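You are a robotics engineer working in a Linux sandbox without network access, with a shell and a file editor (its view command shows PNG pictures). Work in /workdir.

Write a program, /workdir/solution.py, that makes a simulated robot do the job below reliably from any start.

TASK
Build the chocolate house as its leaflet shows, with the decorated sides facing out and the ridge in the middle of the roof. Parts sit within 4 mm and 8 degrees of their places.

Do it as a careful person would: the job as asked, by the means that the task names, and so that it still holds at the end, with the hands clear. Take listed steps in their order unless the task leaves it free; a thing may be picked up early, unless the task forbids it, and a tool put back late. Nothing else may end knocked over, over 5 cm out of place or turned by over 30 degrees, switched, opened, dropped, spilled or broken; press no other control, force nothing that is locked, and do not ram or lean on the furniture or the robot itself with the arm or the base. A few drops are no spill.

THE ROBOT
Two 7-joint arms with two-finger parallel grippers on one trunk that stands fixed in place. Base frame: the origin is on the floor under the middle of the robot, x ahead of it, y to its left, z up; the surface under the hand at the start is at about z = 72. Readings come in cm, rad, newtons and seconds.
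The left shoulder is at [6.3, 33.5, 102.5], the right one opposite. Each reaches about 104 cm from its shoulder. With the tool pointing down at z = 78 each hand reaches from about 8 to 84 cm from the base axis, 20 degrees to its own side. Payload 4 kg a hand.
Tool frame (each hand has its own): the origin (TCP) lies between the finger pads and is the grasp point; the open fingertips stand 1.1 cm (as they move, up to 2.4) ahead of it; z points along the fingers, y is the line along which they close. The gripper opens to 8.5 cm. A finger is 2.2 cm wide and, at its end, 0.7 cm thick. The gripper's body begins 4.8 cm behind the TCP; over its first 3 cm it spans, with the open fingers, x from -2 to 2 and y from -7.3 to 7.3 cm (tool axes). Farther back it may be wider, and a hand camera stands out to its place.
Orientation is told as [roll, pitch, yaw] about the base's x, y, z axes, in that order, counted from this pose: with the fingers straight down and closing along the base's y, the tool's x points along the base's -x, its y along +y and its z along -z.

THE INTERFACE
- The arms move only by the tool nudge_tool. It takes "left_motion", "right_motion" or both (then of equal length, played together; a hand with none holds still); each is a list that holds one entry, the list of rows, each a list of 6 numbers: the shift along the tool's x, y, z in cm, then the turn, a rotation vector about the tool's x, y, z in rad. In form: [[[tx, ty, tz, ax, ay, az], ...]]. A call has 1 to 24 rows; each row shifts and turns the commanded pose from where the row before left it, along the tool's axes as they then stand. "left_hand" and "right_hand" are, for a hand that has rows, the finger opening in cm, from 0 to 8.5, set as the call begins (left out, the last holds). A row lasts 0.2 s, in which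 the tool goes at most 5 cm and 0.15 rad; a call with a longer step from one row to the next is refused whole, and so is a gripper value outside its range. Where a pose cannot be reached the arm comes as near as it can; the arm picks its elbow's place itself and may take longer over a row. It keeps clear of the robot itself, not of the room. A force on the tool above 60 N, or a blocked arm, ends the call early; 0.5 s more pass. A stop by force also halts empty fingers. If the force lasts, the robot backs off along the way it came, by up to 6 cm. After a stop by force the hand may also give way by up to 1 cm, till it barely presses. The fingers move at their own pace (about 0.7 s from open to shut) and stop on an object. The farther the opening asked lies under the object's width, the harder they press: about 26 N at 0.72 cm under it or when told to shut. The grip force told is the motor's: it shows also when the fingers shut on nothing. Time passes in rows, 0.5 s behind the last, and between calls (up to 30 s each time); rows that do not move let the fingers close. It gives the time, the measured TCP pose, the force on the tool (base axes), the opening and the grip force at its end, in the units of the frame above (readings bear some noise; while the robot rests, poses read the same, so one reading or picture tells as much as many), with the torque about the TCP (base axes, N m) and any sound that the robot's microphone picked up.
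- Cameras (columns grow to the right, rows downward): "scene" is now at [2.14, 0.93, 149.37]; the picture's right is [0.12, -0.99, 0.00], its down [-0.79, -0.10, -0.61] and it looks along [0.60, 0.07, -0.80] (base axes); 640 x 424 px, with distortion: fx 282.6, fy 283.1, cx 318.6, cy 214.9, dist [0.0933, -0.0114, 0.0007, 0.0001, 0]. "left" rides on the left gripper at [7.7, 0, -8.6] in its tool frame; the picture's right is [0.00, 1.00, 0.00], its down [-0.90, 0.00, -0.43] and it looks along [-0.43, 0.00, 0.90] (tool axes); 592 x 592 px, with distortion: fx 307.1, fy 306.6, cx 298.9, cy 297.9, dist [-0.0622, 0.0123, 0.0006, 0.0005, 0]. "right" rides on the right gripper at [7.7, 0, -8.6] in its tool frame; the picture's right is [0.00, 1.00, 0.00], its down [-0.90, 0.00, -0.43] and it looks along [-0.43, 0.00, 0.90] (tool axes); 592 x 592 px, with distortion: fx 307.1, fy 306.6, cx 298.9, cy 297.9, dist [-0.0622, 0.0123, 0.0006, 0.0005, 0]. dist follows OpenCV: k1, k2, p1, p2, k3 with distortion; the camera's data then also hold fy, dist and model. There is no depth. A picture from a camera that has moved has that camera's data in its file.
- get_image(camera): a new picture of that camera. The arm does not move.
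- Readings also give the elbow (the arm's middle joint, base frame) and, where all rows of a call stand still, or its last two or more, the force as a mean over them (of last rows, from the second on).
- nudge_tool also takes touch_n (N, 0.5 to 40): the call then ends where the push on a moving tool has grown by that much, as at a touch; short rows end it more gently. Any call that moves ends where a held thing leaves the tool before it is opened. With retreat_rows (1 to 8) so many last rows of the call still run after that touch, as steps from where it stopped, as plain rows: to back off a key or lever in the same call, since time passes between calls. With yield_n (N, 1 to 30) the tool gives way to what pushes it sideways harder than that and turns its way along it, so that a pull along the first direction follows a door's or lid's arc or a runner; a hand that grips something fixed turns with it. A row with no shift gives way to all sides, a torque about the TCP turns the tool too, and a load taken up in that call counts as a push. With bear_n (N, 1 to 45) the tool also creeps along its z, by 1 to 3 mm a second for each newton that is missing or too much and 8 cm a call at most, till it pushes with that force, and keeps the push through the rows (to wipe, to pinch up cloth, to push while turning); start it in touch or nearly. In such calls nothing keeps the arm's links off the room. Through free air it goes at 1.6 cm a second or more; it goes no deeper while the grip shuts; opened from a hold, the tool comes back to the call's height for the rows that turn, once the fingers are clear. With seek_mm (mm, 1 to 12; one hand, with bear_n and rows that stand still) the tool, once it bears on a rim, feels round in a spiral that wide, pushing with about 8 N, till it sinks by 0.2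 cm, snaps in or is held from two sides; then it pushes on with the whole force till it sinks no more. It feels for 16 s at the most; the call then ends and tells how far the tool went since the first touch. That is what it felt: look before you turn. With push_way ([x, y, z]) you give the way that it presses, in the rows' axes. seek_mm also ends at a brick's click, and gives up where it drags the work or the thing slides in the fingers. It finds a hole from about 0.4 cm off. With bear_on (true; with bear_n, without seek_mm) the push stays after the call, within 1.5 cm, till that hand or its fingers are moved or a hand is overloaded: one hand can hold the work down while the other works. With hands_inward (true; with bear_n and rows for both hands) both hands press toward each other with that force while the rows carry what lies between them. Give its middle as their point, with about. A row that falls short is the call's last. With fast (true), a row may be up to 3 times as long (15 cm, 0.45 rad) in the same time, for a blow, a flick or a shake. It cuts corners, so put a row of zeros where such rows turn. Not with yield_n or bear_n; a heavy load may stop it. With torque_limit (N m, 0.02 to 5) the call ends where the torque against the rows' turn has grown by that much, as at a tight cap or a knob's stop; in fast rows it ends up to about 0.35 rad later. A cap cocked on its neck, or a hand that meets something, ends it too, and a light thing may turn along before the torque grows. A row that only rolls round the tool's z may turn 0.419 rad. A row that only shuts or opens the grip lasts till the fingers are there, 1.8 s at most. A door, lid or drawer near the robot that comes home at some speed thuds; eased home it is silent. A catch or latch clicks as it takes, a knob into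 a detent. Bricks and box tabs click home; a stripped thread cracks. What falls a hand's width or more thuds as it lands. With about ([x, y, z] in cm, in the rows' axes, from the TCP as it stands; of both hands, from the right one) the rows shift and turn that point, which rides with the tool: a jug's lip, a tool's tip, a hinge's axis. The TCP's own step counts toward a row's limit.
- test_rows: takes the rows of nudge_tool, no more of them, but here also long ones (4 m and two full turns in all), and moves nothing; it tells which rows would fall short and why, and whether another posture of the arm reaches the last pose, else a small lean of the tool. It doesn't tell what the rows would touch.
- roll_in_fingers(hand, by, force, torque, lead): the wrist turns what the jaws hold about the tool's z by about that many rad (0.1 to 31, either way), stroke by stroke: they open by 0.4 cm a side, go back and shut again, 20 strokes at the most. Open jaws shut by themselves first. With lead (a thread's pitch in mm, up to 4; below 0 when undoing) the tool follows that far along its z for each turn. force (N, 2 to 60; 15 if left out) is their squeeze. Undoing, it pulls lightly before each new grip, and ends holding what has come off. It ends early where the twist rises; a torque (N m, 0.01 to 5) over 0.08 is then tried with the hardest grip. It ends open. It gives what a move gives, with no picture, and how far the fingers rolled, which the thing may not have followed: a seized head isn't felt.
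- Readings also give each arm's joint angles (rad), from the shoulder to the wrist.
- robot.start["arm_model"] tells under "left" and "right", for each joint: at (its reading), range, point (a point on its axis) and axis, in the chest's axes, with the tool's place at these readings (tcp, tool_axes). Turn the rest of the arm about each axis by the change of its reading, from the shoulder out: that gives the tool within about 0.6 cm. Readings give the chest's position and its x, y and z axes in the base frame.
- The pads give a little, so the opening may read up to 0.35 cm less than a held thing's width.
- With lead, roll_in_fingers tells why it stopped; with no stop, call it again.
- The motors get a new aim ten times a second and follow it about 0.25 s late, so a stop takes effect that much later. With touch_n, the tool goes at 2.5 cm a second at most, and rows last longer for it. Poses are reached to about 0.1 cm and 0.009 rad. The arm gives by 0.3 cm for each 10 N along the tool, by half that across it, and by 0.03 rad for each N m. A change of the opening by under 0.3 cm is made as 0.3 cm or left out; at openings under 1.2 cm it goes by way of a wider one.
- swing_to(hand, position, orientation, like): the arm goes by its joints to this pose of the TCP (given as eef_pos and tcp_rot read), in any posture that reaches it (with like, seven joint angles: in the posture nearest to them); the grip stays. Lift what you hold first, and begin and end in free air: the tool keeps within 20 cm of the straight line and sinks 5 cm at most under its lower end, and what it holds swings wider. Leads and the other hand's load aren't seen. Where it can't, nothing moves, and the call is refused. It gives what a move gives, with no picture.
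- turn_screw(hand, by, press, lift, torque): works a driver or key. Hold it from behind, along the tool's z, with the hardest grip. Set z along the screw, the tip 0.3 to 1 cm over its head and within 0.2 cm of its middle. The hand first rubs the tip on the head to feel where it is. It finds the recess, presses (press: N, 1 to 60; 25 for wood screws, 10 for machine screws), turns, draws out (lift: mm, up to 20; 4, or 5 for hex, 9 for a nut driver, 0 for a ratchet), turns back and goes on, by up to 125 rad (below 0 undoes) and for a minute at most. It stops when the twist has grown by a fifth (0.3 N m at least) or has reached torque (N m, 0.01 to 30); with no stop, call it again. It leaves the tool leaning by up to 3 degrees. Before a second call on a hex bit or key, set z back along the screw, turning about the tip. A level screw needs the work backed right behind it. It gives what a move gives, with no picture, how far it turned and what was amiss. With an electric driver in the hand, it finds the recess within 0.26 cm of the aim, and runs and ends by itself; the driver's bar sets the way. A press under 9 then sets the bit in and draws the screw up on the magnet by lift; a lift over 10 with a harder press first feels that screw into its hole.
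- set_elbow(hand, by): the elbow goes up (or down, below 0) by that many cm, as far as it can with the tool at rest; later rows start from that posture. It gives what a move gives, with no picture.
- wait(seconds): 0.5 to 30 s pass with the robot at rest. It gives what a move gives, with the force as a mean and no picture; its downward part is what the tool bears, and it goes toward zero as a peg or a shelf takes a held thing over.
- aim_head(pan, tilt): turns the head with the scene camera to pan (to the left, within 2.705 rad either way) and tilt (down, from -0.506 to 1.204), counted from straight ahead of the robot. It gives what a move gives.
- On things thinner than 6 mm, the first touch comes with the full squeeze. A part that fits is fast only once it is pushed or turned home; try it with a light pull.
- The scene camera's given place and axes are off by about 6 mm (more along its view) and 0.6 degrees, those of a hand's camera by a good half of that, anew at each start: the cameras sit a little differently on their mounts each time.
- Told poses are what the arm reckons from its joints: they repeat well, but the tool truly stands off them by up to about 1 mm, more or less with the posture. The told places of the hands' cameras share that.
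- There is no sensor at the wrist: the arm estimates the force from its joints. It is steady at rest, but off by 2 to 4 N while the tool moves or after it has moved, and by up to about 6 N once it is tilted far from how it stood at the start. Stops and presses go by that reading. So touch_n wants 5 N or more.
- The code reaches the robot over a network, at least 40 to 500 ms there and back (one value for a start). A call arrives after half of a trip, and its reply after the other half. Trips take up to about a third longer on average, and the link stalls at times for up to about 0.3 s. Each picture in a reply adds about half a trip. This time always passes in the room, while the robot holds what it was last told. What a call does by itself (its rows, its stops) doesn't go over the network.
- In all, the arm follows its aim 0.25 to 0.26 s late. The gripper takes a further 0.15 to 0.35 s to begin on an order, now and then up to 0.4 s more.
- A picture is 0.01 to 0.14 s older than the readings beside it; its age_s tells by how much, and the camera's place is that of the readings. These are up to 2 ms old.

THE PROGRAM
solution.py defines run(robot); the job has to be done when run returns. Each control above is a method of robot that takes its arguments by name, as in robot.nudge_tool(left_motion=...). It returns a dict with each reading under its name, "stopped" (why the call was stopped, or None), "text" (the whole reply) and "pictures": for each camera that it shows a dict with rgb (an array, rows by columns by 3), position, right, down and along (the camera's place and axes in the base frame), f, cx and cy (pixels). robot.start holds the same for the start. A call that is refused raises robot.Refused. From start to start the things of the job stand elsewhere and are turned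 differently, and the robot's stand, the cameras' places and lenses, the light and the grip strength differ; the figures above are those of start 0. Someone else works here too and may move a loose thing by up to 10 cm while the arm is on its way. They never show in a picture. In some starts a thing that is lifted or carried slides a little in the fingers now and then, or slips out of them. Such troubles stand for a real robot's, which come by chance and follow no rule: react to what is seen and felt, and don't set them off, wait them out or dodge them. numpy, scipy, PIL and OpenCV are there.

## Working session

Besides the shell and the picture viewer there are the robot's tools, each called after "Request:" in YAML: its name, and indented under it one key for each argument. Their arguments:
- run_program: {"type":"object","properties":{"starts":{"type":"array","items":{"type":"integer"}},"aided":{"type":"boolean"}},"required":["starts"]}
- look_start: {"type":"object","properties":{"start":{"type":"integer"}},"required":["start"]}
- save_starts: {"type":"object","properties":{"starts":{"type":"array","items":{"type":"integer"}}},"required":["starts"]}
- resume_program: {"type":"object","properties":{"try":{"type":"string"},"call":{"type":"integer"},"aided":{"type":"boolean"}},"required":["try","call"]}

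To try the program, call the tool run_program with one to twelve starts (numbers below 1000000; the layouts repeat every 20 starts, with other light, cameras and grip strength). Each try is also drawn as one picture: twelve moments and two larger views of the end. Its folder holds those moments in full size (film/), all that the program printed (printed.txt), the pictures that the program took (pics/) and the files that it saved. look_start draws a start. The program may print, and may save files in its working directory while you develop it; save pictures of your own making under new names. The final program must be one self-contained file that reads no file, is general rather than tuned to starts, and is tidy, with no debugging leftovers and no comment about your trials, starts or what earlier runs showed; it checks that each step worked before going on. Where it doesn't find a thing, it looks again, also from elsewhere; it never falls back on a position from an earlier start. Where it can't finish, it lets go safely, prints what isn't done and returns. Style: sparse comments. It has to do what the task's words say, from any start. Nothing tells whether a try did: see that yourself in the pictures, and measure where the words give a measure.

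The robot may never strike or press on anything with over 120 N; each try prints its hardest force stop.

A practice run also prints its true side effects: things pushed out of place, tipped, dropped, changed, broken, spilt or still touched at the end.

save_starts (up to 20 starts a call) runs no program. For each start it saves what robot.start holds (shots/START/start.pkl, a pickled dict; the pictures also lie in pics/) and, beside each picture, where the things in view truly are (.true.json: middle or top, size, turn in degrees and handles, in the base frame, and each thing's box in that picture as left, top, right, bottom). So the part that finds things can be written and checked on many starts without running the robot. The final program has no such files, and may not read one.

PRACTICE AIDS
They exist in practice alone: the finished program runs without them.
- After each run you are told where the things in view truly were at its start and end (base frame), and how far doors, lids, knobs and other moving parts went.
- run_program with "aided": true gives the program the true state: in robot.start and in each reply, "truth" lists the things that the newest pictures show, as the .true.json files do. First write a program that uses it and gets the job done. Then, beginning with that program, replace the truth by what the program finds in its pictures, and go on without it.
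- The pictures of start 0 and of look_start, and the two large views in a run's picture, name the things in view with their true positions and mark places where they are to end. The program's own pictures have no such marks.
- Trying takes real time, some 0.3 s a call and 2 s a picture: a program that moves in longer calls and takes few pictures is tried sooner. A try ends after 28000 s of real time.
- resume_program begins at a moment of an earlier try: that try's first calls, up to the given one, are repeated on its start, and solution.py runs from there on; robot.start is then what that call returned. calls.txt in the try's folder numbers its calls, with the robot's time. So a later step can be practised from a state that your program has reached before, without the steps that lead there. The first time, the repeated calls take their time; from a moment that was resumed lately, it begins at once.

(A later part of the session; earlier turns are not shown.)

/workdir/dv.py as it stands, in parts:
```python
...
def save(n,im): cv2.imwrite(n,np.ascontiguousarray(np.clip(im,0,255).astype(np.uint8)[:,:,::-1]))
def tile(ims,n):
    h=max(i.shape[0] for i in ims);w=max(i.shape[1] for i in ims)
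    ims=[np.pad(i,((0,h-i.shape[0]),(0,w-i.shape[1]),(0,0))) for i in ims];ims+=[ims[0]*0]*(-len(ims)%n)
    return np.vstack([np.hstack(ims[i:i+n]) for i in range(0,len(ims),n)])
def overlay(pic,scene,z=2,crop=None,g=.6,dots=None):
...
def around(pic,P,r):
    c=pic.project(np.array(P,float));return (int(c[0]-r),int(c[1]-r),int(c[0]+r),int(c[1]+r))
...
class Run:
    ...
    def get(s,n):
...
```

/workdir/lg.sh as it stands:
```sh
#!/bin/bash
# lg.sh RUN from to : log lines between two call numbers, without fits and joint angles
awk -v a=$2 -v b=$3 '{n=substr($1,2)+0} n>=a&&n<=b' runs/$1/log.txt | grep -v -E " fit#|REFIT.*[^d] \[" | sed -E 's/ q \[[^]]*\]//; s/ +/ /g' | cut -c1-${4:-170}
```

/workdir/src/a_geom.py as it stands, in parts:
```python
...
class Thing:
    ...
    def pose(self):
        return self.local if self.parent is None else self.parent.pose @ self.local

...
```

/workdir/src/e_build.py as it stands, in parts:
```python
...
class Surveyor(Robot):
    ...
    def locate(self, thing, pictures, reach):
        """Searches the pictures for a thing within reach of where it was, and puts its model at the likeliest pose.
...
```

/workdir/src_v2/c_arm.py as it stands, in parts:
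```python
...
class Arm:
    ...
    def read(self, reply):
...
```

Request:
run_program:
  starts: [20,21,22,23,24,25,26,27]
  aided: true

```text
start 20: the program ran to its end; ended at 155 s after 66 calls; force stops 0; side effects: none; picture: runs/012_start20/film.png
truly, at the start (base frame, cm): chocolate house base middle [65.6, 6.2, 72.8], turned -98.0 degrees; chocolate gable middle [73.9, -19.5, 78.0], turned -97.0 degrees; chocolate gable middle [66.9, -18.6, 78.0], turned -97.0 degrees; chocolate wall middle [59.9, -17.8, 75.6], turned -97.0 degrees; chocolate wall middle [53.0, -17.0, 75.6], turned -97.0 degrees; chocolate door middle [61.0, 29.1, 75.3], turned -67.0 degrees; chocolate tree middle [54.6, 26.0, 76.4], turned -67.0 degrees; chocolate tree middle [48.2, 31.6, 76.4], turned -67.0 degrees; chocolate fence middle [57.9, 36.5, 74.7], turned -67.0 degrees; chocolate fence middle [53.1, 34.4, 74.7], turned -67.0 degrees; chocolate roof slab middle [70.8, 38.5, 76.2], turned -67.0 degrees; chocolate roof slab middle [64.8, 36.0, 76.2], turned -67.0 degrees; chocolate ridge middle [47.8, 6.3, 74.2], turned 14.0 degrees; wall holder middle [63.4, -18.2, 72.8], turned -97.0 degrees; roof holder middle [60.4, 34.1, 72.8], turned -67.0 degrees; wide stock bag middle [57.0, 66.0, 76.0], turned 86.0 degrees
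truly, at the end (base frame, cm): chocolate house base middle [65.6, 6.2, 72.8], turned -98.0 degrees; chocolate gable middle [73.9, -19.5, 78.0], turned -97.0 degrees; chocolate gable middle [66.9, -18.6, 78.0], turned -97.0 degrees; chocolate wall middle [59.9, -17.8, 75.6], turned -97.0 degrees; chocolate wall middle [63.9, -7.1, 73.3], turned 47.0 degrees; chocolate door middle [61.0, 29.1, 75.3], turned -67.0 degrees; chocolate tree middle [54.6, 26.0, 76.4], turned -67.0 degrees; chocolate tree middle [48.2, 31.6, 76.4], turned -67.0 degrees; chocolate fence middle [57.9, 36.5, 74.7], turned -67.0 degrees; chocolate fence middle [53.1, 34.4, 74.7], turned -67.0 degrees; chocolate roof slab middle [70.8, 38.5, 76.2], turned -67.0 degrees; chocolate roof slab middle [64.8, 36.0, 76.2], turned -67.0 degrees; chocolate ridge middle [47.8, 6.3, 74.2], turned 14.0 degrees; wide stock bag middle [57.0, 66.0, 76.0], turned 86.0 degrees; roof holder middle [60.4, 34.1, 72.8], turned -67.0 degrees
[44] DROP wall; [45] trouble in travel: the wall slipped out of the fingers
[56] trouble in advance: there is no grip for the wall
[60] trouble in advance: there is no grip for the wall
[60] trouble in advance: there is no grip for the wall
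[60] trouble in advance: there is no grip for the wall
[62] trouble in advance: there is no grip for the wall
[62] trouble in advance: there is no grip for the wall
[62] trouble in advance: there is no grip for the wall
[64] trouble in advance: there is no grip for the wall
[64] trouble in advance: there is no grip for the wall
[64] trouble in advance: there is no grip for the wall
[66] trouble in advance: there is no grip for the wall
[66] trouble in build: there is no grip for the wall
Not finished: there is no grip for the wall. Not in place: wall, wall, gable, gable, door, roof slab, roof slab, ridge, tree, tree, fence, fence.
DEV built 0 calls 66 pics 21 sim 155s real 194s cpu 41s

start 21: the program ran to its end; ended at 546 s after 307 calls; force stops 0; side effects: none; picture: runs/012_start21/film.png
truly, at the start (base frame, cm): chocolate house base middle [49.7, 3.3, 72.8], turned -96.0 degrees; chocolate gable middle [59.3, -20.2, 78.0], turned -90.0 degrees; chocolate gable middle [52.3, -20.2, 78.0], turned -90.0 degrees; chocolate wall middle [45.3, -20.1, 75.6], turned -90.0 degrees; chocolate wall middle [38.3, -20.1, 75.6], turned -90.0 degrees; chocolate door middle [42.1, 24.8, 75.3], turned -104.0 degrees; chocolate tree middle [35.1, 26.2, 76.4], turned -104.0 degrees; chocolate tree middle [33.5, 34.6, 76.4], turned -104.0 degrees; chocolate fence middle [44.1, 32.5, 74.7], turned -104.0 degrees; chocolate fence middle [39.1, 33.8, 74.7], turned -104.0 degrees; chocolate roof slab middle [55.6, 26.3, 76.2], turned -104.0 degrees; chocolate roof slab middle [49.3, 27.9, 76.2], turned -104.0 degrees; chocolate ridge middle [32.5, 4.2, 74.2], turned 4.0 degrees; roof holder middle [44.7, 29.1, 72.8], turned -104.0 degrees; wall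 holder middle [48.8, -20.2, 72.8], turned -90.0 degrees; wide stock bag middle [42.0, 61.0, 76.0], turned 86.0 degrees
truly, at the end (base frame, cm): chocolate house base middle [49.7, 3.3, 72.8], turned -96.0 degrees; chocolate gable middle [56.4, 2.6, 78.0], turned 84.0 degrees; chocolate gable middle [47.0, 3.6, 78.0], turned -96.0 degrees; chocolate wall middle [52.1, 7.3, 75.6], turned 174.0 degrees; chocolate door middle [45.9, 3.7, 75.3], turned -95.0 degrees; chocolate tree middle [35.1, 26.2, 76.4], turned -105.0 degrees; chocolate tree middle [41.8, 24.2, 75.1], turned 56.0 degrees; chocolate fence middle [44.1, 32.5, 74.7], turned -105.0 degrees; chocolate fence middle [39.1, 33.8, 74.7], turned -105.0 degrees; chocolate roof slab middle [52.0, 5.7, 80.7], turned 174.0 degrees; chocolate roof slab middle [51.5, 0.5, 80.7], turned -6.0 degrees; chocolate ridge middle [51.6, 3.1, 84.8], turned -96.0 degrees; wide stock bag middle [42.0, 61.0, 76.0], turned 86.0 degrees; roof holder middle [44.7, 29.1, 72.8], turned -105.0 degrees; green tea sachet middle [40.5, 76.9, 72.3], turned 111.0 degrees; wall holder middle [48.8, -20.2, 72.8], turned -90.0 degrees
[95] slid gable [0.07 0.1  0.73] [-0.  -0.5 -0.1]
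[230] DROP ridge; [231] trouble in travel: the ridge slipped out of the fingers
[285] DROP tree; [286] trouble in travel: the tree slipped out of the fingers
[297] trouble in advance: there is no grip for the tree
[301] trouble in advance: there is no grip for the tree
[301] trouble in advance: there is no grip for the tree
[301] trouble in advance: there is no grip for the tree
[303] trouble in advance: there is no grip for the tree
[303] trouble in advance: there is no grip for the tree
[303] trouble in advance: there is no grip for the tree
[305] trouble in advance: there is no grip for the tree
[305] trouble in advance: there is no grip for the tree
[305] trouble in advance: there is no grip for the tree
[307] trouble in advance: there is no grip for the tree
[307] trouble in build: there is no grip for the tree
Not finished: there is no grip for the tree. Not in place: tree, tree, fence, fence.
DEV built 8 calls 307 pics 112 sim 546s real 705s cpu 108s

start 22: the program ran to its end; ended at 970 s after 515 calls; force stops 0; side effects: none; picture: runs/012_start22/film.png
truly, at the start (base frame, cm): chocolate house base middle [49.0, 3.7, 72.8], turned 108.0 degrees; chocolate gable middle [58.7, -22.2, 78.0], turned -92.0 degrees; chocolate gable middle [51.7, -22.0, 78.0], turned -92.0 degrees; chocolate wall middle [44.7, -21.8, 75.6], turned -92.0 degrees; chocolate wall middle [37.7, -21.6, 75.6], turned -92.0 degrees; chocolate door middle [43.6, 24.1, 75.3], turned -92.0 degrees; chocolate tree middle [36.5, 24.0, 76.4], turned -92.0 degrees; chocolate tree middle [33.0, 31.8, 76.4], turned -92.0 degrees; chocolate fence middle [43.9, 32.1, 74.7], turned -92.0 degrees; chocolate fence middle [38.7, 32.3, 74.7], turned -92.0 degrees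; chocolate roof slab middle [56.4, 28.6, 76.2], turned -92.0 degrees; chocolate roof slab middle [49.9, 28.8, 76.2], turned -92.0 degrees; chocolate ridge middle [30.8, -14.6, 74.2], turned 176.0 degrees; roof holder middle [45.2, 28.9, 72.8], turned -92.0 degrees; wall holder middle [48.2, -21.9, 72.8], turned -92.0 degrees; chocolate house leaflet middle [74.3, 30.3, 85.3], turned -92.0 degrees
truly, at the end (base frame, cm): chocolate house base middle [48.4, 3.6, 72.8], turned 108.0 degrees; chocolate gable middle [50.9, 4.5, 78.0], turned 108.0 degrees; chocolate gable middle [42.0, 1.5, 78.0], turned -72.0 degrees; chocolate wall middle [47.8, -1.0, 75.6], turned 19.0 degrees; chocolate tree middle [53.4, -3.3, 76.4], turned -161.0 degrees; chocolate tree middle [48.2, 12.2, 76.4], turned 18.0 degrees; chocolate fence middle [53.3, 10.8, 74.7], turned -72.0 degrees; chocolate fence middle [56.6, 0.8, 74.7], turned -72.0 degrees; chocolate roof slab middle [45.7, 5.4, 80.7], turned -161.0 degrees; chocolate roof slab middle [47.3, 0.5, 80.7], turned 19.0 degrees; chocolate ridge middle [46.6, 3.0, 84.8], turned 109.0 degrees; wide stock bag middle [42.0, 61.0, 76.0], turned 86.0 degrees; roof holder middle [45.2, 28.9, 72.8], turned -92.0 degrees; wall holder middle [48.2, -21.9, 72.8], turned -92.0 degrees; green tea sachet middle [40.5, 76.9, 72.3], turned 111.0 degrees
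[74] DROP wall; [75] trouble in travel: the wall slipped out of the fingers
[205] slid door [-0.53 -0.   -0.95] [ 0.  -1.2  0. ]
[255] slid door [-1.18 -0.01  0.07] [ 0.  -0.1 -0. ]
[255] trouble in put: the door has slid in the fingers
[262] slid door [ 1.66 -0.04  1.2 ] [ 0.   1.1 -0. ]
[346] slid roof slab [-0.04  0.02  0.44] [-0.1 -0.1  0. ]
DEV built 12 calls 515 pics 195 sim 970s real 1277s cpu 146s

start 23: the program ran to its end; ended at 194 s after 69 calls; force stops 0; side effects: none; picture: runs/012_start23/film.png
truly, at the start (base frame, cm): chocolate house base middle [48.9, -4.9, 72.8], turned -90.0 degrees; chocolate gable middle [62.0, -36.4, 78.0], turned -102.0 degrees; chocolate gable middle [55.1, -35.0, 78.0], turned -102.0 degrees; chocolate wall middle [48.3, -33.5, 75.6], turned -102.0 degrees; chocolate wall middle [41.4, -32.1, 75.6], turned -102.0 degrees; chocolate door middle [41.8, 12.9, 75.3], turned -99.0 degrees; chocolate tree middle [34.7, 13.6, 76.4], turned -99.0 degrees; chocolate tree middle [32.2, 21.7, 76.4], turned -99.0 degrees; chocolate fence middle [43.0, 20.8, 74.7], turned -99.0 degrees; chocolate fence middle [37.8, 21.6, 74.7], turned -99.0 degrees; chocolate roof slab middle [55.0, 15.8, 76.2], turned -99.0 degrees; chocolate roof slab middle [48.6, 16.7, 76.2], turned -99.0 degrees; chocolate ridge middle [32.8, -7.6, 74.2], turned -151.0 degrees; chocolate house leaflet middle [72.3, 19.1, 85.3], turned -87.0 degrees; roof holder middle [43.9, 17.4, 72.8], turned -99.0 degrees; wall holder middle [51.7, -34.3, 72.8], turned -102.0 degrees
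truly, at the end (base frame, cm): chocolate house base middle [48.9, -4.9, 72.8], turned -90.0 degrees; chocolate gable middle [62.0, -36.4, 78.0], turned -102.0 degrees; chocolate gable middle [55.1, -35.0, 78.0], turned -102.0 degrees; chocolate wall middle [48.3, -33.5, 75.6], turned -102.0 degrees; chocolate wall middle [49.7, -18.2, 73.3], turned -36.0 degrees; chocolate door middle [41.8, 12.9, 75.3], turned -99.0 degrees; chocolate tree middle [34.7, 13.6, 76.4], turned -99.0 degrees; chocolate tree middle [32.2, 21.7, 76.4], turned -99.0 degrees; chocolate fence middle [43.0, 20.8, 74.7], turned -99.0 degrees; chocolate fence middle [37.8, 21.6, 74.7], turned -99.0 degrees; chocolate roof slab middle [55.0, 15.8, 76.2], turned -99.0 degrees; chocolate roof slab middle [48.6, 16.7, 76.2], turned -99.0 degrees; chocolate ridge middle [32.8, -7.6, 74.2], turned -151.0 degrees; wide stock bag middle [42.0, 51.0, 76.0], turned 86.0 degrees; wall holder middle [51.7, -34.3, 72.8], turned -102.0 degrees; green tea sachet middle [40.6, 66.9, 72.3], turned 111.0 degrees
[45] DROP wall; [46] trouble in travel: the wall slipped out of the fingers
[59] trouble in advance: there is no grip for the wall
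[63] trouble in advance: there is no grip for the wall
[63] trouble in advance: there is no grip for the wall
[63] trouble in advance: there is no grip for the wall
[65] trouble in advance: there is no grip for the wall
[65] trouble in advance: there is no grip for the wall
[65] trouble in advance: there is no grip for the wall
[67] trouble in advance: there is no grip for the wall
[67] trouble in advance: there is no grip for the wall
[67] trouble in advance: there is no grip for the wall
[69] trouble in advance: there is no grip for the wall
[69] trouble in build: there is no grip for the wall
Not finished: there is no grip for the wall. Not in place: wall, wall, gable, gable, door, roof slab, roof slab, ridge, tree, tree, fence, fence.
DEV built 0 calls 69 pics 22 sim 193s real 230s cpu 45s

start 24: the program ran to its end; ended at 663 s after 285 calls; force stops 0; side effects: none; picture: runs/012_start24/film.png
truly, at the start (base frame, cm): chocolate house base middle [61.6, 3.1, 72.8], turned 4.0 degrees; chocolate gable middle [77.3, -16.7, 78.0], turned -90.0 degrees; chocolate gable middle [70.3, -16.7, 78.0], turned -90.0 degrees; chocolate wall middle [63.3, -16.6, 75.6], turned -90.0 degrees; chocolate wall middle [56.3, -16.6, 75.6], turned -90.0 degrees; chocolate door middle [51.8, 19.7, 75.3], turned -92.0 degrees; chocolate tree middle [44.7, 19.5, 76.4], turned -92.0 degrees; chocolate tree middle [41.3, 27.3, 76.4], turned -92.0 degrees; chocolate fence middle [52.1, 27.7, 74.7], turned -92.0 degrees; chocolate fence middle [46.9, 27.9, 74.7], turned -92.0 degrees; chocolate roof slab middle [64.6, 24.2, 76.2], turned -92.0 degrees; chocolate roof slab middle [58.1, 24.4, 76.2], turned -92.0 degrees; chocolate ridge middle [42.5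, 8.5, 74.2], turned -36.0 degrees; roof holder middle [53.4, 24.5, 72.8], turned -92.0 degrees; wall holder middle [66.8, -16.7, 72.8], turned -90.0 degrees; chocolate house leaflet middle [86.4, 25.7, 85.3], turned -85.0 degrees
truly, at the end (base frame, cm): chocolate house base middle [61.6, 3.1, 72.8], turned 4.0 degrees; chocolate gable middle [61.1, 9.8, 78.0], turned -176.0 degrees; chocolate gable middle [61.8, 0.4, 78.0], turned 4.0 degrees; chocolate wall middle [65.7, 5.4, 75.6], turned 94.0 degrees; chocolate wall middle [57.3, 4.8, 75.6], turned -86.0 degrees; chocolate door middle [63.5, 2.2, 76.2], turned -25.0 degrees; chocolate tree middle [44.7, 19.5, 76.4], turned -92.0 degrees; chocolate tree middle [41.3, 27.3, 76.4], turned -92.0 degrees; chocolate fence middle [52.1, 27.7, 74.7], turned -92.0 degrees; chocolate fence middle [46.9, 27.9, 74.7], turned -92.0 degrees; chocolate roof slab middle [64.6, 24.2, 76.2], turned -92.0 degrees; chocolate roof slab middle [58.1, 24.4, 76.2], turned -92.0 degrees; chocolate ridge middle [42.5, 8.5, 74.2], turned -36.0 degrees; wide stock bag middle [52.0, 61.0, 76.0], turned 86.0 degrees; roof holder middle [53.4, 24.5, 72.8], turned -92.0 degrees
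[69] DROP wall; [70] trouble in travel: the wall slipped out of the fingers
[191] DROP gable; [192] trouble in travel: the gable slipped out of the fingers
[257] DROP door; [258] trouble in travel: the door slipped out of the fingers
[282] trouble in find: the door is not to be found
Not finished: the door is not to be found. Not in place: door, roof slab, roof slab, ridge, tree, tree, fence, fence.
DEV built 4 calls 285 pics 92 sim 663s real 774s cpu 97s

start 25: the program ran to its end; ended at 215 s after 93 calls; force stops 0; side effects: none; picture: runs/012_start25/film.png
truly, at the start (base frame, cm): chocolate house base middle [58.9, 0.9, 72.8], turned -87.0 degrees; chocolate gable middle [66.2, -20.6, 78.0], turned -83.0 degrees; chocolate gable middle [59.2, -21.4, 78.0], turned -83.0 degrees; chocolate wall middle [52.3, -22.3, 75.6], turned -83.0 degrees; chocolate wall middle [45.3, -23.1, 75.6], turned -83.0 degrees; chocolate door middle [56.3, 23.1, 75.3], turned -70.0 degrees; chocolate tree middle [49.8, 20.3, 76.4], turned -70.0 degrees; chocolate tree middle [43.7, 26.3, 76.4], turned -70.0 degrees; chocolate fence middle [53.6, 30.7, 74.7], turned -70.0 degrees; chocolate fence middle [48.7, 28.9, 74.7], turned -70.0 degrees; chocolate roof slab middle [66.6, 32.0, 76.2], turned -70.0 degrees; chocolate roof slab middle [60.5, 29.8, 76.2], turned -70.0 degrees; chocolate ridge middle [43.7, 5.5, 74.2], turned 15.0 degrees; roof holder middle [56.0, 28.1, 72.8], turned -70.0 degrees; wall holder middle [55.8, -21.8, 72.8], turned -83.0 degrees; chocolate house leaflet middle [83.8, 26.0, 85.3], turned -88.0 degrees
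truly, at the end (base frame, cm): chocolate house base middle [58.9, 0.9, 72.8], turned -87.0 degrees; chocolate gable middle [66.2, -20.6, 78.0], turned -83.0 degrees; chocolate gable middle [59.2, -21.4, 78.0], turned -83.0 degrees; chocolate wall middle [59.3, -13.2, 73.5], turned 20.0 degrees; chocolate wall middle [61.1, -3.1, 75.6], turned 3.0 degrees; chocolate door middle [56.3, 23.1, 75.3], turned -70.0 degrees; chocolate tree middle [49.8, 20.3, 76.4], turned -70.0 degrees; chocolate tree middle [43.7, 26.3, 76.4], turned -70.0 degrees; chocolate fence middle [53.6, 30.7, 74.7], turned -70.0 degrees; chocolate fence middle [48.7, 28.9, 74.7], turned -70.0 degrees; chocolate roof slab middle [66.6, 32.0, 76.2], turned -70.0 degrees; chocolate roof slab middle [60.5, 29.8, 76.2], turned -70.0 degrees; chocolate ridge middle [43.7, 5.5, 74.2], turned 15.0 degrees; wide stock bag middle [52.0, 61.0, 76.0], turned 86.0 degrees; roof holder middle [56.0, 28.1, 72.8], turned -70.0 degrees
[71] DROP wall; [72] trouble in travel: the wall slipped out of the fingers
[82] trouble in advance: there is no grip for the wall
[87] trouble in advance: there is no grip for the wall
[87] trouble in advance: there is no grip for the wall
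[87] trouble in advance: there is no grip for the wall
[89] trouble in advance: there is no grip for the wall
[89] trouble in advance: there is no grip for the wall
[89] trouble in advance: there is no grip for the wall
[91] trouble in advance: there is no grip for the wall
[91] trouble in advance: there is no grip for the wall
[91] trouble in advance: there is no grip for the wall
[93] trouble in advance: there is no grip for the wall
[93] trouble in build: there is no grip for the wall
Not finished: there is no grip for the wall. Not in place: wall, gable, gable, door, roof slab, roof slab, ridge, tree, tree, fence, fence.
DEV built 1 calls 93 pics 31 sim 214s real 261s cpu 41s

start 26: the program ran to its end; ended at 181 s after 70 calls; force stops 0; side effects: none; picture: runs/012_start26/film.png
truly, at the start (base frame, cm): chocolate house base middle [57.4, 2.6, 72.8], turned -100.0 degrees; chocolate gable middle [65.9, -22.3, 78.0], turned -90.0 degrees; chocolate gable middle [58.9, -22.3, 78.0], turned -90.0 degrees; chocolate wall middle [51.9, -22.2, 75.6], turned -90.0 degrees; chocolate wall middle [44.9, -22.2, 75.6], turned -90.0 degrees; chocolate door middle [48.0, 21.3, 75.3], turned -89.0 degrees; chocolate tree middle [40.9, 20.8, 76.4], turned -89.0 degrees; chocolate tree middle [37.1, 28.4, 76.4], turned -89.0 degrees; chocolate fence middle [47.8, 29.3, 74.7], turned -89.0 degrees; chocolate fence middle [42.6, 29.2, 74.7], turned -89.0 degrees; chocolate roof slab middle [60.5, 26.4, 76.2], turned -89.0 degrees; chocolate roof slab middle [54.0, 26.3, 76.2], turned -89.0 degrees; chocolate ridge middle [39.8, -1.2, 74.2], turned 176.0 degrees; wall holder middle [55.4, -22.2, 72.8], turned -90.0 degrees; roof holder middle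 [49.3, 26.2, 72.8], turned -89.0 degrees; chocolate house leaflet middle [81.0, 26.9, 85.3], turned -93.0 degrees
truly, at the end (base frame, cm): chocolate house base middle [57.4, 2.6, 72.8], turned -100.0 degrees; chocolate gable middle [65.9, -22.3, 78.0], turned -90.0 degrees; chocolate gable middle [58.9, -22.3, 78.0], turned -90.0 degrees; chocolate wall middle [51.9, -22.2, 75.6], turned -90.0 degrees; chocolate wall middle [54.5, -1.8, 76.5], turned 82.0 degrees; chocolate door middle [48.0, 21.3, 75.3], turned -89.0 degrees; chocolate tree middle [40.9, 20.8, 76.4], turned -89.0 degrees; chocolate tree middle [37.1, 28.4, 76.4], turned -89.0 degrees; chocolate fence middle [47.8, 29.3, 74.7], turned -89.0 degrees; chocolate fence middle [42.6, 29.2, 74.7], turned -89.0 degrees; chocolate roof slab middle [60.5, 26.4, 76.2], turned -89.0 degrees; chocolate roof slab middle [54.0, 26.3, 76.2], turned -89.0 degrees; chocolate ridge middle [39.8, -1.2, 74.2], turned 176.0 degrees; wide stock bag middle [47.0, 61.0, 76.0], turned 86.0 degrees; roof holder middle [49.3, 26.2, 72.8], turned -89.0 degrees; green tea sachet middle [45.5, 76.9, 72.3], turned 111.0 degrees
[44] trouble in travel: the wall slipped out of the fingers
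[59] trouble in advance: there is no grip for the wall
[64] trouble in advance: there is no grip for the wall
[64] trouble in advance: there is no grip for the wall
[64] trouble in advance: there is no grip for the wall
[66] trouble in advance: there is no grip for the wall
[66] trouble in advance: there is no grip for the wall
[66] trouble in advance: there is no grip for the wall
[68] trouble in advance: there is no grip for the wall
[68] trouble in advance: there is no grip for the wall
[68] trouble in advance: there is no grip for the wall
[70] trouble in advance: there is no grip for the wall
[70] trouble in build: there is no grip for the wall
Not finished: there is no grip for the wall. Not in place: wall, wall, gable, gable, door, roof slab, roof slab, ridge, tree, tree, fence, fence.
DEV built 0 calls 70 pics 22 sim 180s real 209s cpu 38s

start 27: the program ran to its end; ended at 323 s after 181 calls; force stops 0; side effects: none; picture: runs/012_start27/film.png
truly, at the start (base frame, cm): chocolate house base middle [50.7, -5.7, 72.8], turned -93.0 degrees; chocolate gable middle [60.2, -37.5, 78.0], turned -109.0 degrees; chocolate gable middle [53.5, -35.3, 78.0], turned -109.0 degrees; chocolate wall middle [46.9, -33.1, 75.6], turned -109.0 degrees; chocolate wall middle [40.3, -30.8, 75.6], turned -109.0 degrees; chocolate door middle [46.1, 13.2, 75.3], turned -84.0 degrees; chocolate tree middle [39.1, 12.1, 76.4], turned -84.0 degrees; chocolate tree middle [34.6, 19.3, 76.4], turned -84.0 degrees; chocolate fence middle [45.3, 21.1, 74.7], turned -84.0 degrees; chocolate fence middle [40.1, 20.6, 74.7], turned -84.0 degrees; chocolate roof slab middle [58.2, 19.2, 76.2], turned -84.0 degrees; chocolate roof slab middle [51.8, 18.5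, 76.2], turned -84.0 degrees; chocolate ridge middle [33.4, -14.0, 74.2], turned -16.0 degrees; wall holder middle [50.2, -34.2, 72.8], turned -109.0 degrees; roof holder middle [47.0, 18.1, 72.8], turned -84.0 degrees; chocolate house leaflet middle [78.5, 16.8, 85.3], turned -96.0 degrees
truly, at the end (base frame, cm): chocolate house base middle [50.7, -5.7, 72.8], turned -93.0 degrees; chocolate gable middle [64.7, -22.1, 72.3], turned -117.0 degrees; chocolate gable middle [57.4, -6.1, 78.0], turned 87.0 degrees; chocolate wall middle [52.5, -10.0, 75.6], turned -3.0 degrees; chocolate wall middle [52.9, -1.6, 75.6], turned 177.0 degrees; chocolate door middle [46.1, 13.2, 75.3], turned -84.0 degrees; chocolate tree middle [39.1, 12.1, 76.4], turned -84.0 degrees; chocolate tree middle [34.6, 19.3, 76.4], turned -84.0 degrees; chocolate fence middle [45.3, 21.1, 74.7], turned -84.0 degrees; chocolate fence middle [40.1, 20.6, 74.7], turned -84.0 degrees; chocolate roof slab middle [58.2, 19.2, 76.2], turned -84.0 degrees; chocolate roof slab middle [51.8, 18.5, 76.2], turned -84.0 degrees; chocolate ridge middle [33.4, -14.0, 74.2], turned -16.0 degrees; wide stock bag middle [42.0, 51.0, 76.0], turned 86.0 degrees; wall holder middle [50.2, -34.2, 72.8], turned -108.0 degrees; green tea sachet middle [40.5, 66.9, 72.3], turned 111.0 degrees
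[71] slid wall [0.41 0.1  1.4 ] [ 0.   0.1 -0. ]
[153] DROP gable; [154] trouble in travel: the gable slipped out of the fingers
[171] trouble in advance: there is no grip for the gable
[175] trouble in advance: there is no grip for the gable
[175] trouble in advance: there is no grip for the gable
[175] trouble in advance: there is no grip for the gable
[177] trouble in advance: there is no grip for the gable
[177] trouble in advance: there is no grip for the gable
[177] trouble in advance: there is no grip for the gable
[179] trouble in advance: there is no grip for the gable
[179] trouble in advance: there is no grip for the gable
[179] trouble in advance: there is no grip for the gable
[181] trouble in advance: there is no grip for the gable
[181] trouble in build: there is no grip for the gable
Not finished: there is no grip for the gable. Not in place: gable, door, roof slab, roof slab, ridge, tree, tree, fence, fence.
DEV built 3 calls 181 pics 68 sim 323s real 404s cpu 62s
```

```bash
cd /workdir && cat > g20.py <<'E'
from dv import *
import re,sys
ims=[]
for name in sys.argv[1:]:
    name,_,nth=name.partition(':')
    r=Run(name);L=open(r.dir+'/log.txt').read().split('\n')
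    ends=[i for i,l in enumerate(L) if 'FOUND' in l or 'not to be found' in l][5:]
    i=ends[int(nth or -1)]
    loc=[l for l in L[:i] if 'LOCATE#' in l][-1];print(name,L[i][:170])
    k=r.get(int(re.search(r'#(\d+)',loc).group(1)));b,t=k['b'],k['thing']
    b.locate(t,k['pictures'],k['reach'])
    c=[x for x in r.truth[k['pictures'][-1].idx] if x['name'].endswith(t.name)];P=min(c,key=lambda x:norm(x['centre']-t.middle))['centre'] if c else t.middle
    for p in k['pictures'][-2:]:
        R=int(11*307/norm(p.pose[:3,3]-P))
        ims.append(cv2.resize(overlay(p,[t],2,around(p,P,R),.7),(380,380),interpolation=cv2.INTER_AREA))
save('v/a.png',tile(ims,4))
E
python3 g20.py 012_start20 012_start21 012_start23 012_start24 012_start25 012_start26 012_start27
```

```text
012_start20 [56 126s] FOUND wall [82.82 20.85 75.69] [-0.82  0.12  0.55] [0.56 0.02 0.83] TRUE off [18.92 27.95  2.39] yaw 47.0/85 tilt 83/34
012_start21 [297 514s] FOUND tree [41.8  24.29 75.07] [-0.39 -0.31  0.87] [ 0.3  -0.93 -0.2 ] TRUE off [ 0.    0.09 -0.03] yaw 56.0/12 tilt 102/102
012_start23 [59 164s] FOUND wall [66.86  9.22 76.46] [-0.42 -0.28 -0.86] [ 0.9  -0.03 -0.43] TRUE off [17.16 27.42  3.16] yaw -36.0/-84 tilt 79/115
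012_start24 [282 649s] TROUBLE in find the door is not to be found
012_start25 [82 184s] FOUND wall [ 59.29 -13.19  73.4 ] [-0.03  0.26  0.96] [ 0.34 -0.9   0.26] TRUE off [-0.01  0.01 -0.1 ] yaw 20.0/20 tilt 75/75
012_start26 [59 152s] FOUND wall [54.61 -1.76 76.59] [-0.99  0.14  0.  ] [-0. -0. -1.] TRUE off [0.11 0.04 0.09] yaw 82.0/-98 tilt 0/180
012_start27 [171 302s] FOUND gable [53.05 -8.64 72.56] [0.02 0.71 0.7 ] [ 0.7  -0.51  0.5 ] TRUE off [-4.35 -2.54 -5.44] yaw 87.0/34 tilt 0/60
```

View /workdir/v/a.png

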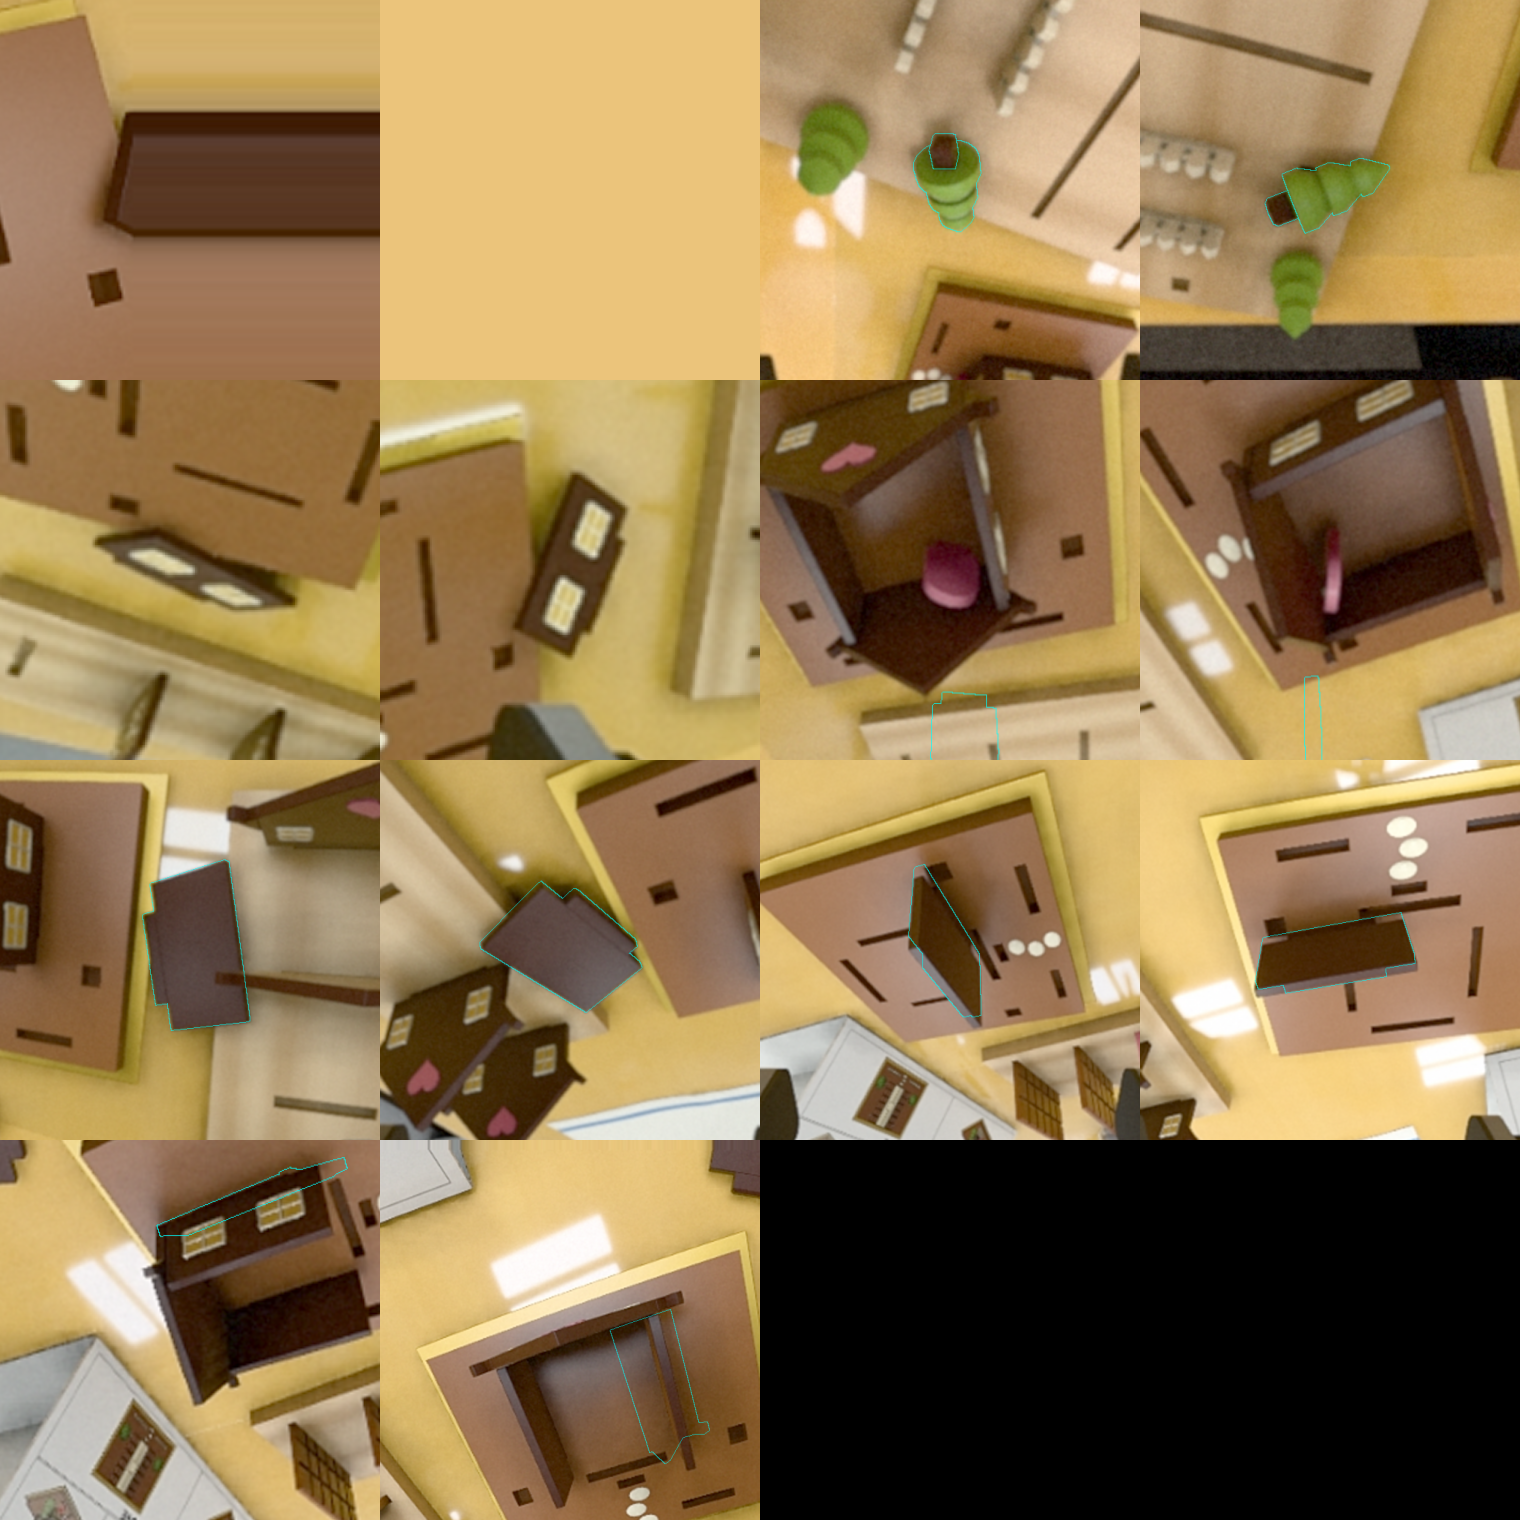

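```bash
cd /workdir && for s in 20 23 24 26 27; do echo == $s; awk '/slipped out/{p=1; n=0} p' runs/012_start$s/log.txt | grep -E "LOCATE|slipped" | tail -8 | sed -E 's/ +/ /g' | cut -c1-150; done; grep -B5 "slipped" runs/012_start26/log.txt | grep -v fit | sed -E 's/ q \[[^]]*\]//; s/ +/ /g' | cut -c1-200; ./lg.sh 012_start22 200 265 | grep -E "HOLD|TROUBLE|TAKE|PUT|DONE|stopped" | cut -c1-160
```

```text
== 20
[45 98s] TROUBLE in travel the wall slipped out of the fingers
[52 114s] LOCATE#71 2.3s wall 0.59 [85.08 21.12 72.74] [-0.08 0.14 -0.99] TRUE off [21.18 28.22 -0.56] yaw 47.0/-118 tilt 83/98
[54 120s] LOCATE#78 1.0s wall 0.68 [83.31 20.33 75.1 ] [0.39 0.47 0.79] TRUE off [19.41 27.43 1.8 ] yaw 47.0/79 tilt 83/104
[56 126s] LOCATE#85 2.7s wall 0.64 [82.82 20.86 75.69] [-0.82 0.12 0.55] TRUE off [18.92 27.96 2.39] yaw 47.0/85 tilt 83/34
== 23
[46 120s] TROUBLE in travel the wall slipped out of the fingers
[52 135s] LOCATE#75 3.3s wall 0.41 [68.4 12.55 73.95] [ 0.16 -0.68 -0.72] TRUE off [18.7 30.75 0.65] yaw -36.0/46 tilt 79/121
[54 144s] LOCATE#79 2.1s wall 0.76 [66.6 7.42 73.92] [-0.18 0.77 0.61] TRUE off [16.9 25.62 0.62] yaw -36.0/-101 tilt 79/102
[57 156s] LOCATE#85 3.5s wall 0.49 [67.31 7.72 76.73] [-0.13 -0.08 -0.99] TRUE off [17.61 25.92 3.43] yaw -36.0/2 tilt 79/94
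[59 164s] LOCATE#93 4.7s wall 0.63 [66.84 9.21 76.41] [-0.44 -0.28 -0.85] TRUE off [17.14 27.41 3.11] yaw -36.0/-85 tilt 79/116
== 24
[264 568s] LOCATE#365 2.0s door 0.00 [63.97 1.07 87.17] [ 0.29 0.96 -0.02] TRUE off [ 0.47 -1.13 10.97] yaw -25.0/-17 tilt 0/1
[266 577s] LOCATE#368 1.6s door 0.00 [63.97 1.07 87.17] [ 0.29 0.96 -0.02] TRUE off [ 0.47 -1.13 10.97] yaw -25.0/-17 tilt 0/1
[268 584s] LOCATE#371 3.1s door 0.00 [63.97 1.07 87.17] [ 0.29 0.96 -0.02] TRUE off [ 0.47 -1.13 10.97] yaw -25.0/-17 tilt 0/1
[272 603s] LOCATE#374 3.4s door 0.00 [63.97 1.07 87.17] [ 0.29 0.96 -0.02] TRUE off [ 0.47 -1.13 10.97] yaw -25.0/-17 tilt 0/1
[274 608s] LOCATE#376 5.8s door 0.00 [63.97 1.07 87.17] [ 0.29 0.96 -0.02] TRUE off [ 0.47 -1.13 10.97] yaw -25.0/-17 tilt 0/1
[276 620s] LOCATE#379 3.4s door 0.00 [63.97 1.07 87.17] [ 0.29 0.96 -0.02] TRUE off [ 0.47 -1.13 10.97] yaw -25.0/-17 tilt 0/1
[278 630s] LOCATE#382 3.5s door 0.00 [63.97 1.07 87.17] [ 0.29 0.96 -0.02] TRUE off [ 0.47 -1.13 10.97] yaw -25.0/-17 tilt 0/1
[282 649s] LOCATE#385 3.4s door 0.00 [63.97 1.07 87.17] [ 0.29 0.96 -0.02] TRUE off [ 0.47 -1.13 10.97] yaw -25.0/-17 tilt 0/1
== 26
[44 107s] TROUBLE in travel the wall slipped out of the fingers
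[50 118s] LOCATE#69 2.8s wall 0.84 [55.17 -1.79 73.87] [-0.5 0.04 0.87] TRUE off [ 0.67 0.01 -2.63] yaw 82.0/83 tilt 0/60
[52 127s] LOCATE#77 1.1s wall 0.53 [53.1 -2.36 73.19] [-0.94 0.15 0.32] TRUE off [-1.4 -0.56 -3.31] yaw 82.0/-125 tilt 0/121
[54 134s] LOCATE#85 2.9s wall 0.50 [53.85 -2.34 74.97] [-0.86 -0.05 0.51] TRUE off [-0.65 -0.54 -1.53] yaw 82.0/-113 tilt 0/128
[59 152s] LOCATE#93 1.7s wall 0.84 [54.61 -1.76 76.58] [-0.99 0.14 0. ] TRUE off [0.11 0.04 0.08] yaw 82.0/-98 tilt 0/180
== 27
[154 245s] TROUBLE in travel the gable slipped out of the fingers
[160 256s] LOCATE#214 2.0s gable 0.70 [50.75 -6.55 76.22] [-0.33 -0.02 0.94] TRUE off [-6.65 -0.45 -1.78] yaw 87.0/-8 tilt 0/94
[162 264s] LOCATE#222 1.0s gable 0.32 [53.75 -6.96 72.51] [-0.26 -0.11 0.96] TRUE off [-3.65 -0.86 -5.49] yaw 87.0/-58 tilt 0/106
[164 271s] LOCATE#230 3.5s gable 0.37 [55.7 -6.6 74.01] [0.53 0.14 0.84] TRUE off [-1.7 -0.5 -3.99] yaw 87.0/83 tilt 0/120
[167 287s] LOCATE#238 3.3s gable 0.36 [55.15 -5.7 73.16] [-0.22 -0.01 0.98] TRUE off [-2.25 0.4 -4.84] yaw 87.0/101 tilt 0/78
[169 291s] LOCATE#245 4.8s gable 0.66 [51.99 -5.27 73.6 ] [-0.27 0.2 0.94] TRUE off [-5.41 0.83 -4.4 ] yaw 87.0/121 tilt 0/83
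[171 302s] LOCATE#253 1.5s gable 0.69 [52.99 -8.65 72.6 ] [0.02 0.71 0.7 ] TRUE off [-4.41 -2.55 -5.4 ] yaw 87.0/33 tilt 0/60
[41 95s] PUT#66 wall base [-4.2 2. 0. ] FACE 0.89
[41 95s] travel#67 right [60.22 6.96 82.12]
[42 97s] nudge r 4 [ 41.6 -23.23 84.47] d [-3.36 -0.98 5. ] err [-0.02 -0.05 0.03] 0.0 w 0.61 F [-0.7, -0.5, -1.4] 
[43 103s] nudge r 24 [ 51.03 -10.34 84.36] d [ 9.39 12.83 -0.05] err [ 0.04 0.06 -0.06] 0.1 w 0.61 F [-2.2, -0.8, -1.0] 
[44 107s] nudge r 24 [54.89 -0.34 84.32] d [ 4.71 13.4 -0.02] err [-0.85 -3.4 -0.02] 26.6 w 0.0 F [-1.2, -3.1, -0.3] stopped in row 18 (right hand): the held thing left the tool; the commanded pose is
[44 107s] TROUBLE in travel the wall slipped out of the fingers
[201 422s] HOLD#306 [0.01 0. 0. ] [-0. -0. 0.] TRUE off [-0.03 -0. -0.1 ] yaw 108.0/108 tilt 0/0
[205 426s] HOLD#317 SLID [-0.53 -0. -0.95] [ 0. -1.2 0. ] TRUE off [0.61 0.2 0.71] yaw 108.0/108 tilt 0/2
[208 429s] HOLD#346 [-0.01 -0.01 0.05] [ 0. -0.1 -0. ] TRUE off [0.57 0.13 0.69] yaw 108.0/108 tilt 0/2
[211 431s] HOLD#357 [-0.04 0.01 -0.05] [-0. -0.3 -0. ] TRUE off [0.62 0.18 0.78] yaw 109.0/109 tilt 0/1
[214 433s] HOLD#368 [-0.04 -0. -0.13] [ 0. -0. -0.] TRUE off [0.66 0.19 0.89] yaw 108.0/108 tilt 1/1
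[216 438s] nudge l 9 [53.05 5.04 78.45] d [-0.29 0. -1.7 ] err [ 0.29 -0. 1.71] 0.2 w 2.77 F [0.3, 3.7, 1.1] stopped in row 3 (left hand): the force on the tool
[219 438s] HOLD#401 [-0. -0. -0.] [ 0. -0. -0.] TRUE off [0.75 0.19 0.79] yaw 108.0/108 tilt 1/1
[222 441s] HOLD#412 [-0.02 -0. -0. ] [ 0. -0.2 -0. ] TRUE off [0.68 0.22 0.89] yaw 109.0/109 tilt 1/1
[225 444s] HOLD#445 [ 0.01 -0. 0.02] [0. 0.1 0. ] TRUE off [0.75 0.25 0.86] yaw 108.0/108 tilt 1/1
[227 447s] nudge l 9 [53.13 4.74 78.44] d [-0.26 -0.12 -1.74] err [0.29 0.09 1.74] 0.1 w 2.77 F [0.3, 2.3, -0.6] stopped in row 4 (left hand): the force on the 
[230 448s] HOLD#456 [ 0.02 0.01 -0.04] [-0. 0.2 0. ] TRUE off [0.7 0.21 0.81] yaw 108.0/108 tilt 1/0
[233 450s] HOLD#467 [-0.02 0. -0.01] [-0. -0.1 -0. ] TRUE off [0.75 0.22 0.92] yaw 108.0/108 tilt 0/1
[236 453s] HOLD#501 [ 0.01 0. -0.01] [-0. 0.1 0. ] TRUE off [0.71 0.23 0.89] yaw 108.0/108 tilt 0/1
[238 458s] nudge l 9 [52.83 4.78 78.41] d [-0.24 -0.02 -1.7 ] err [0.25 0.03 1.73] 0.3 w 2.77 F [1.6, 2.5, -0.2] stopped in row 4 (left hand): the force on the 
[241 459s] HOLD#512 [ 0.01 -0.01 0.02] [0. 0.1 0. ] TRUE off [0.72 0.25 0.77] yaw 108.0/108 tilt 0/0
[244 461s] HOLD#545 [-0.03 0. -0.01] [ 0. -0.2 -0. ] TRUE off [0.77 0.26 0.88] yaw 108.0/108 tilt 0/0
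[247 464s] HOLD#578 [-0.01 0. -0.02] [-0. -0. -0.] TRUE off [0.79 0.21 0.9 ] yaw 108.0/108 tilt 0/0
[249 468s] nudge l 9 [52.88 4.71 78.41] d [-0.17 0.04 -1.72] err [ 0.2 -0.04 1.73] 0.4 w 2.77 F [-0.4, 2.6, 0.0] stopped in row 3 (left hand): the force on the 
[252 468s] HOLD#589 [-0.02 0. -0.02] [-0. -0.1 -0. ] TRUE off [0.72 0.2 0.82] yaw 108.0/108 tilt 0/0
[255 471s] HOLD#622 SLID [-1.18 -0.01 0.07] [ 0. -0.1 -0. ] TRUE off [1.92 0.55 0.71] yaw 108.0/108 tilt 1/1
[255 471s] TROUBLE in put the door has slid in the fingers
[255 471s] PUT#645 door wall holder [ 0. -3.5 0. ] FACE 0.17
[262 501s] HOLD#650 SLID [ 1.66 -0.04 1.2 ] [ 0. 1.1 -0. ] TRUE off [ 0.09 -0.03 -0.35] yaw 88.0/88 tilt 0/1
```

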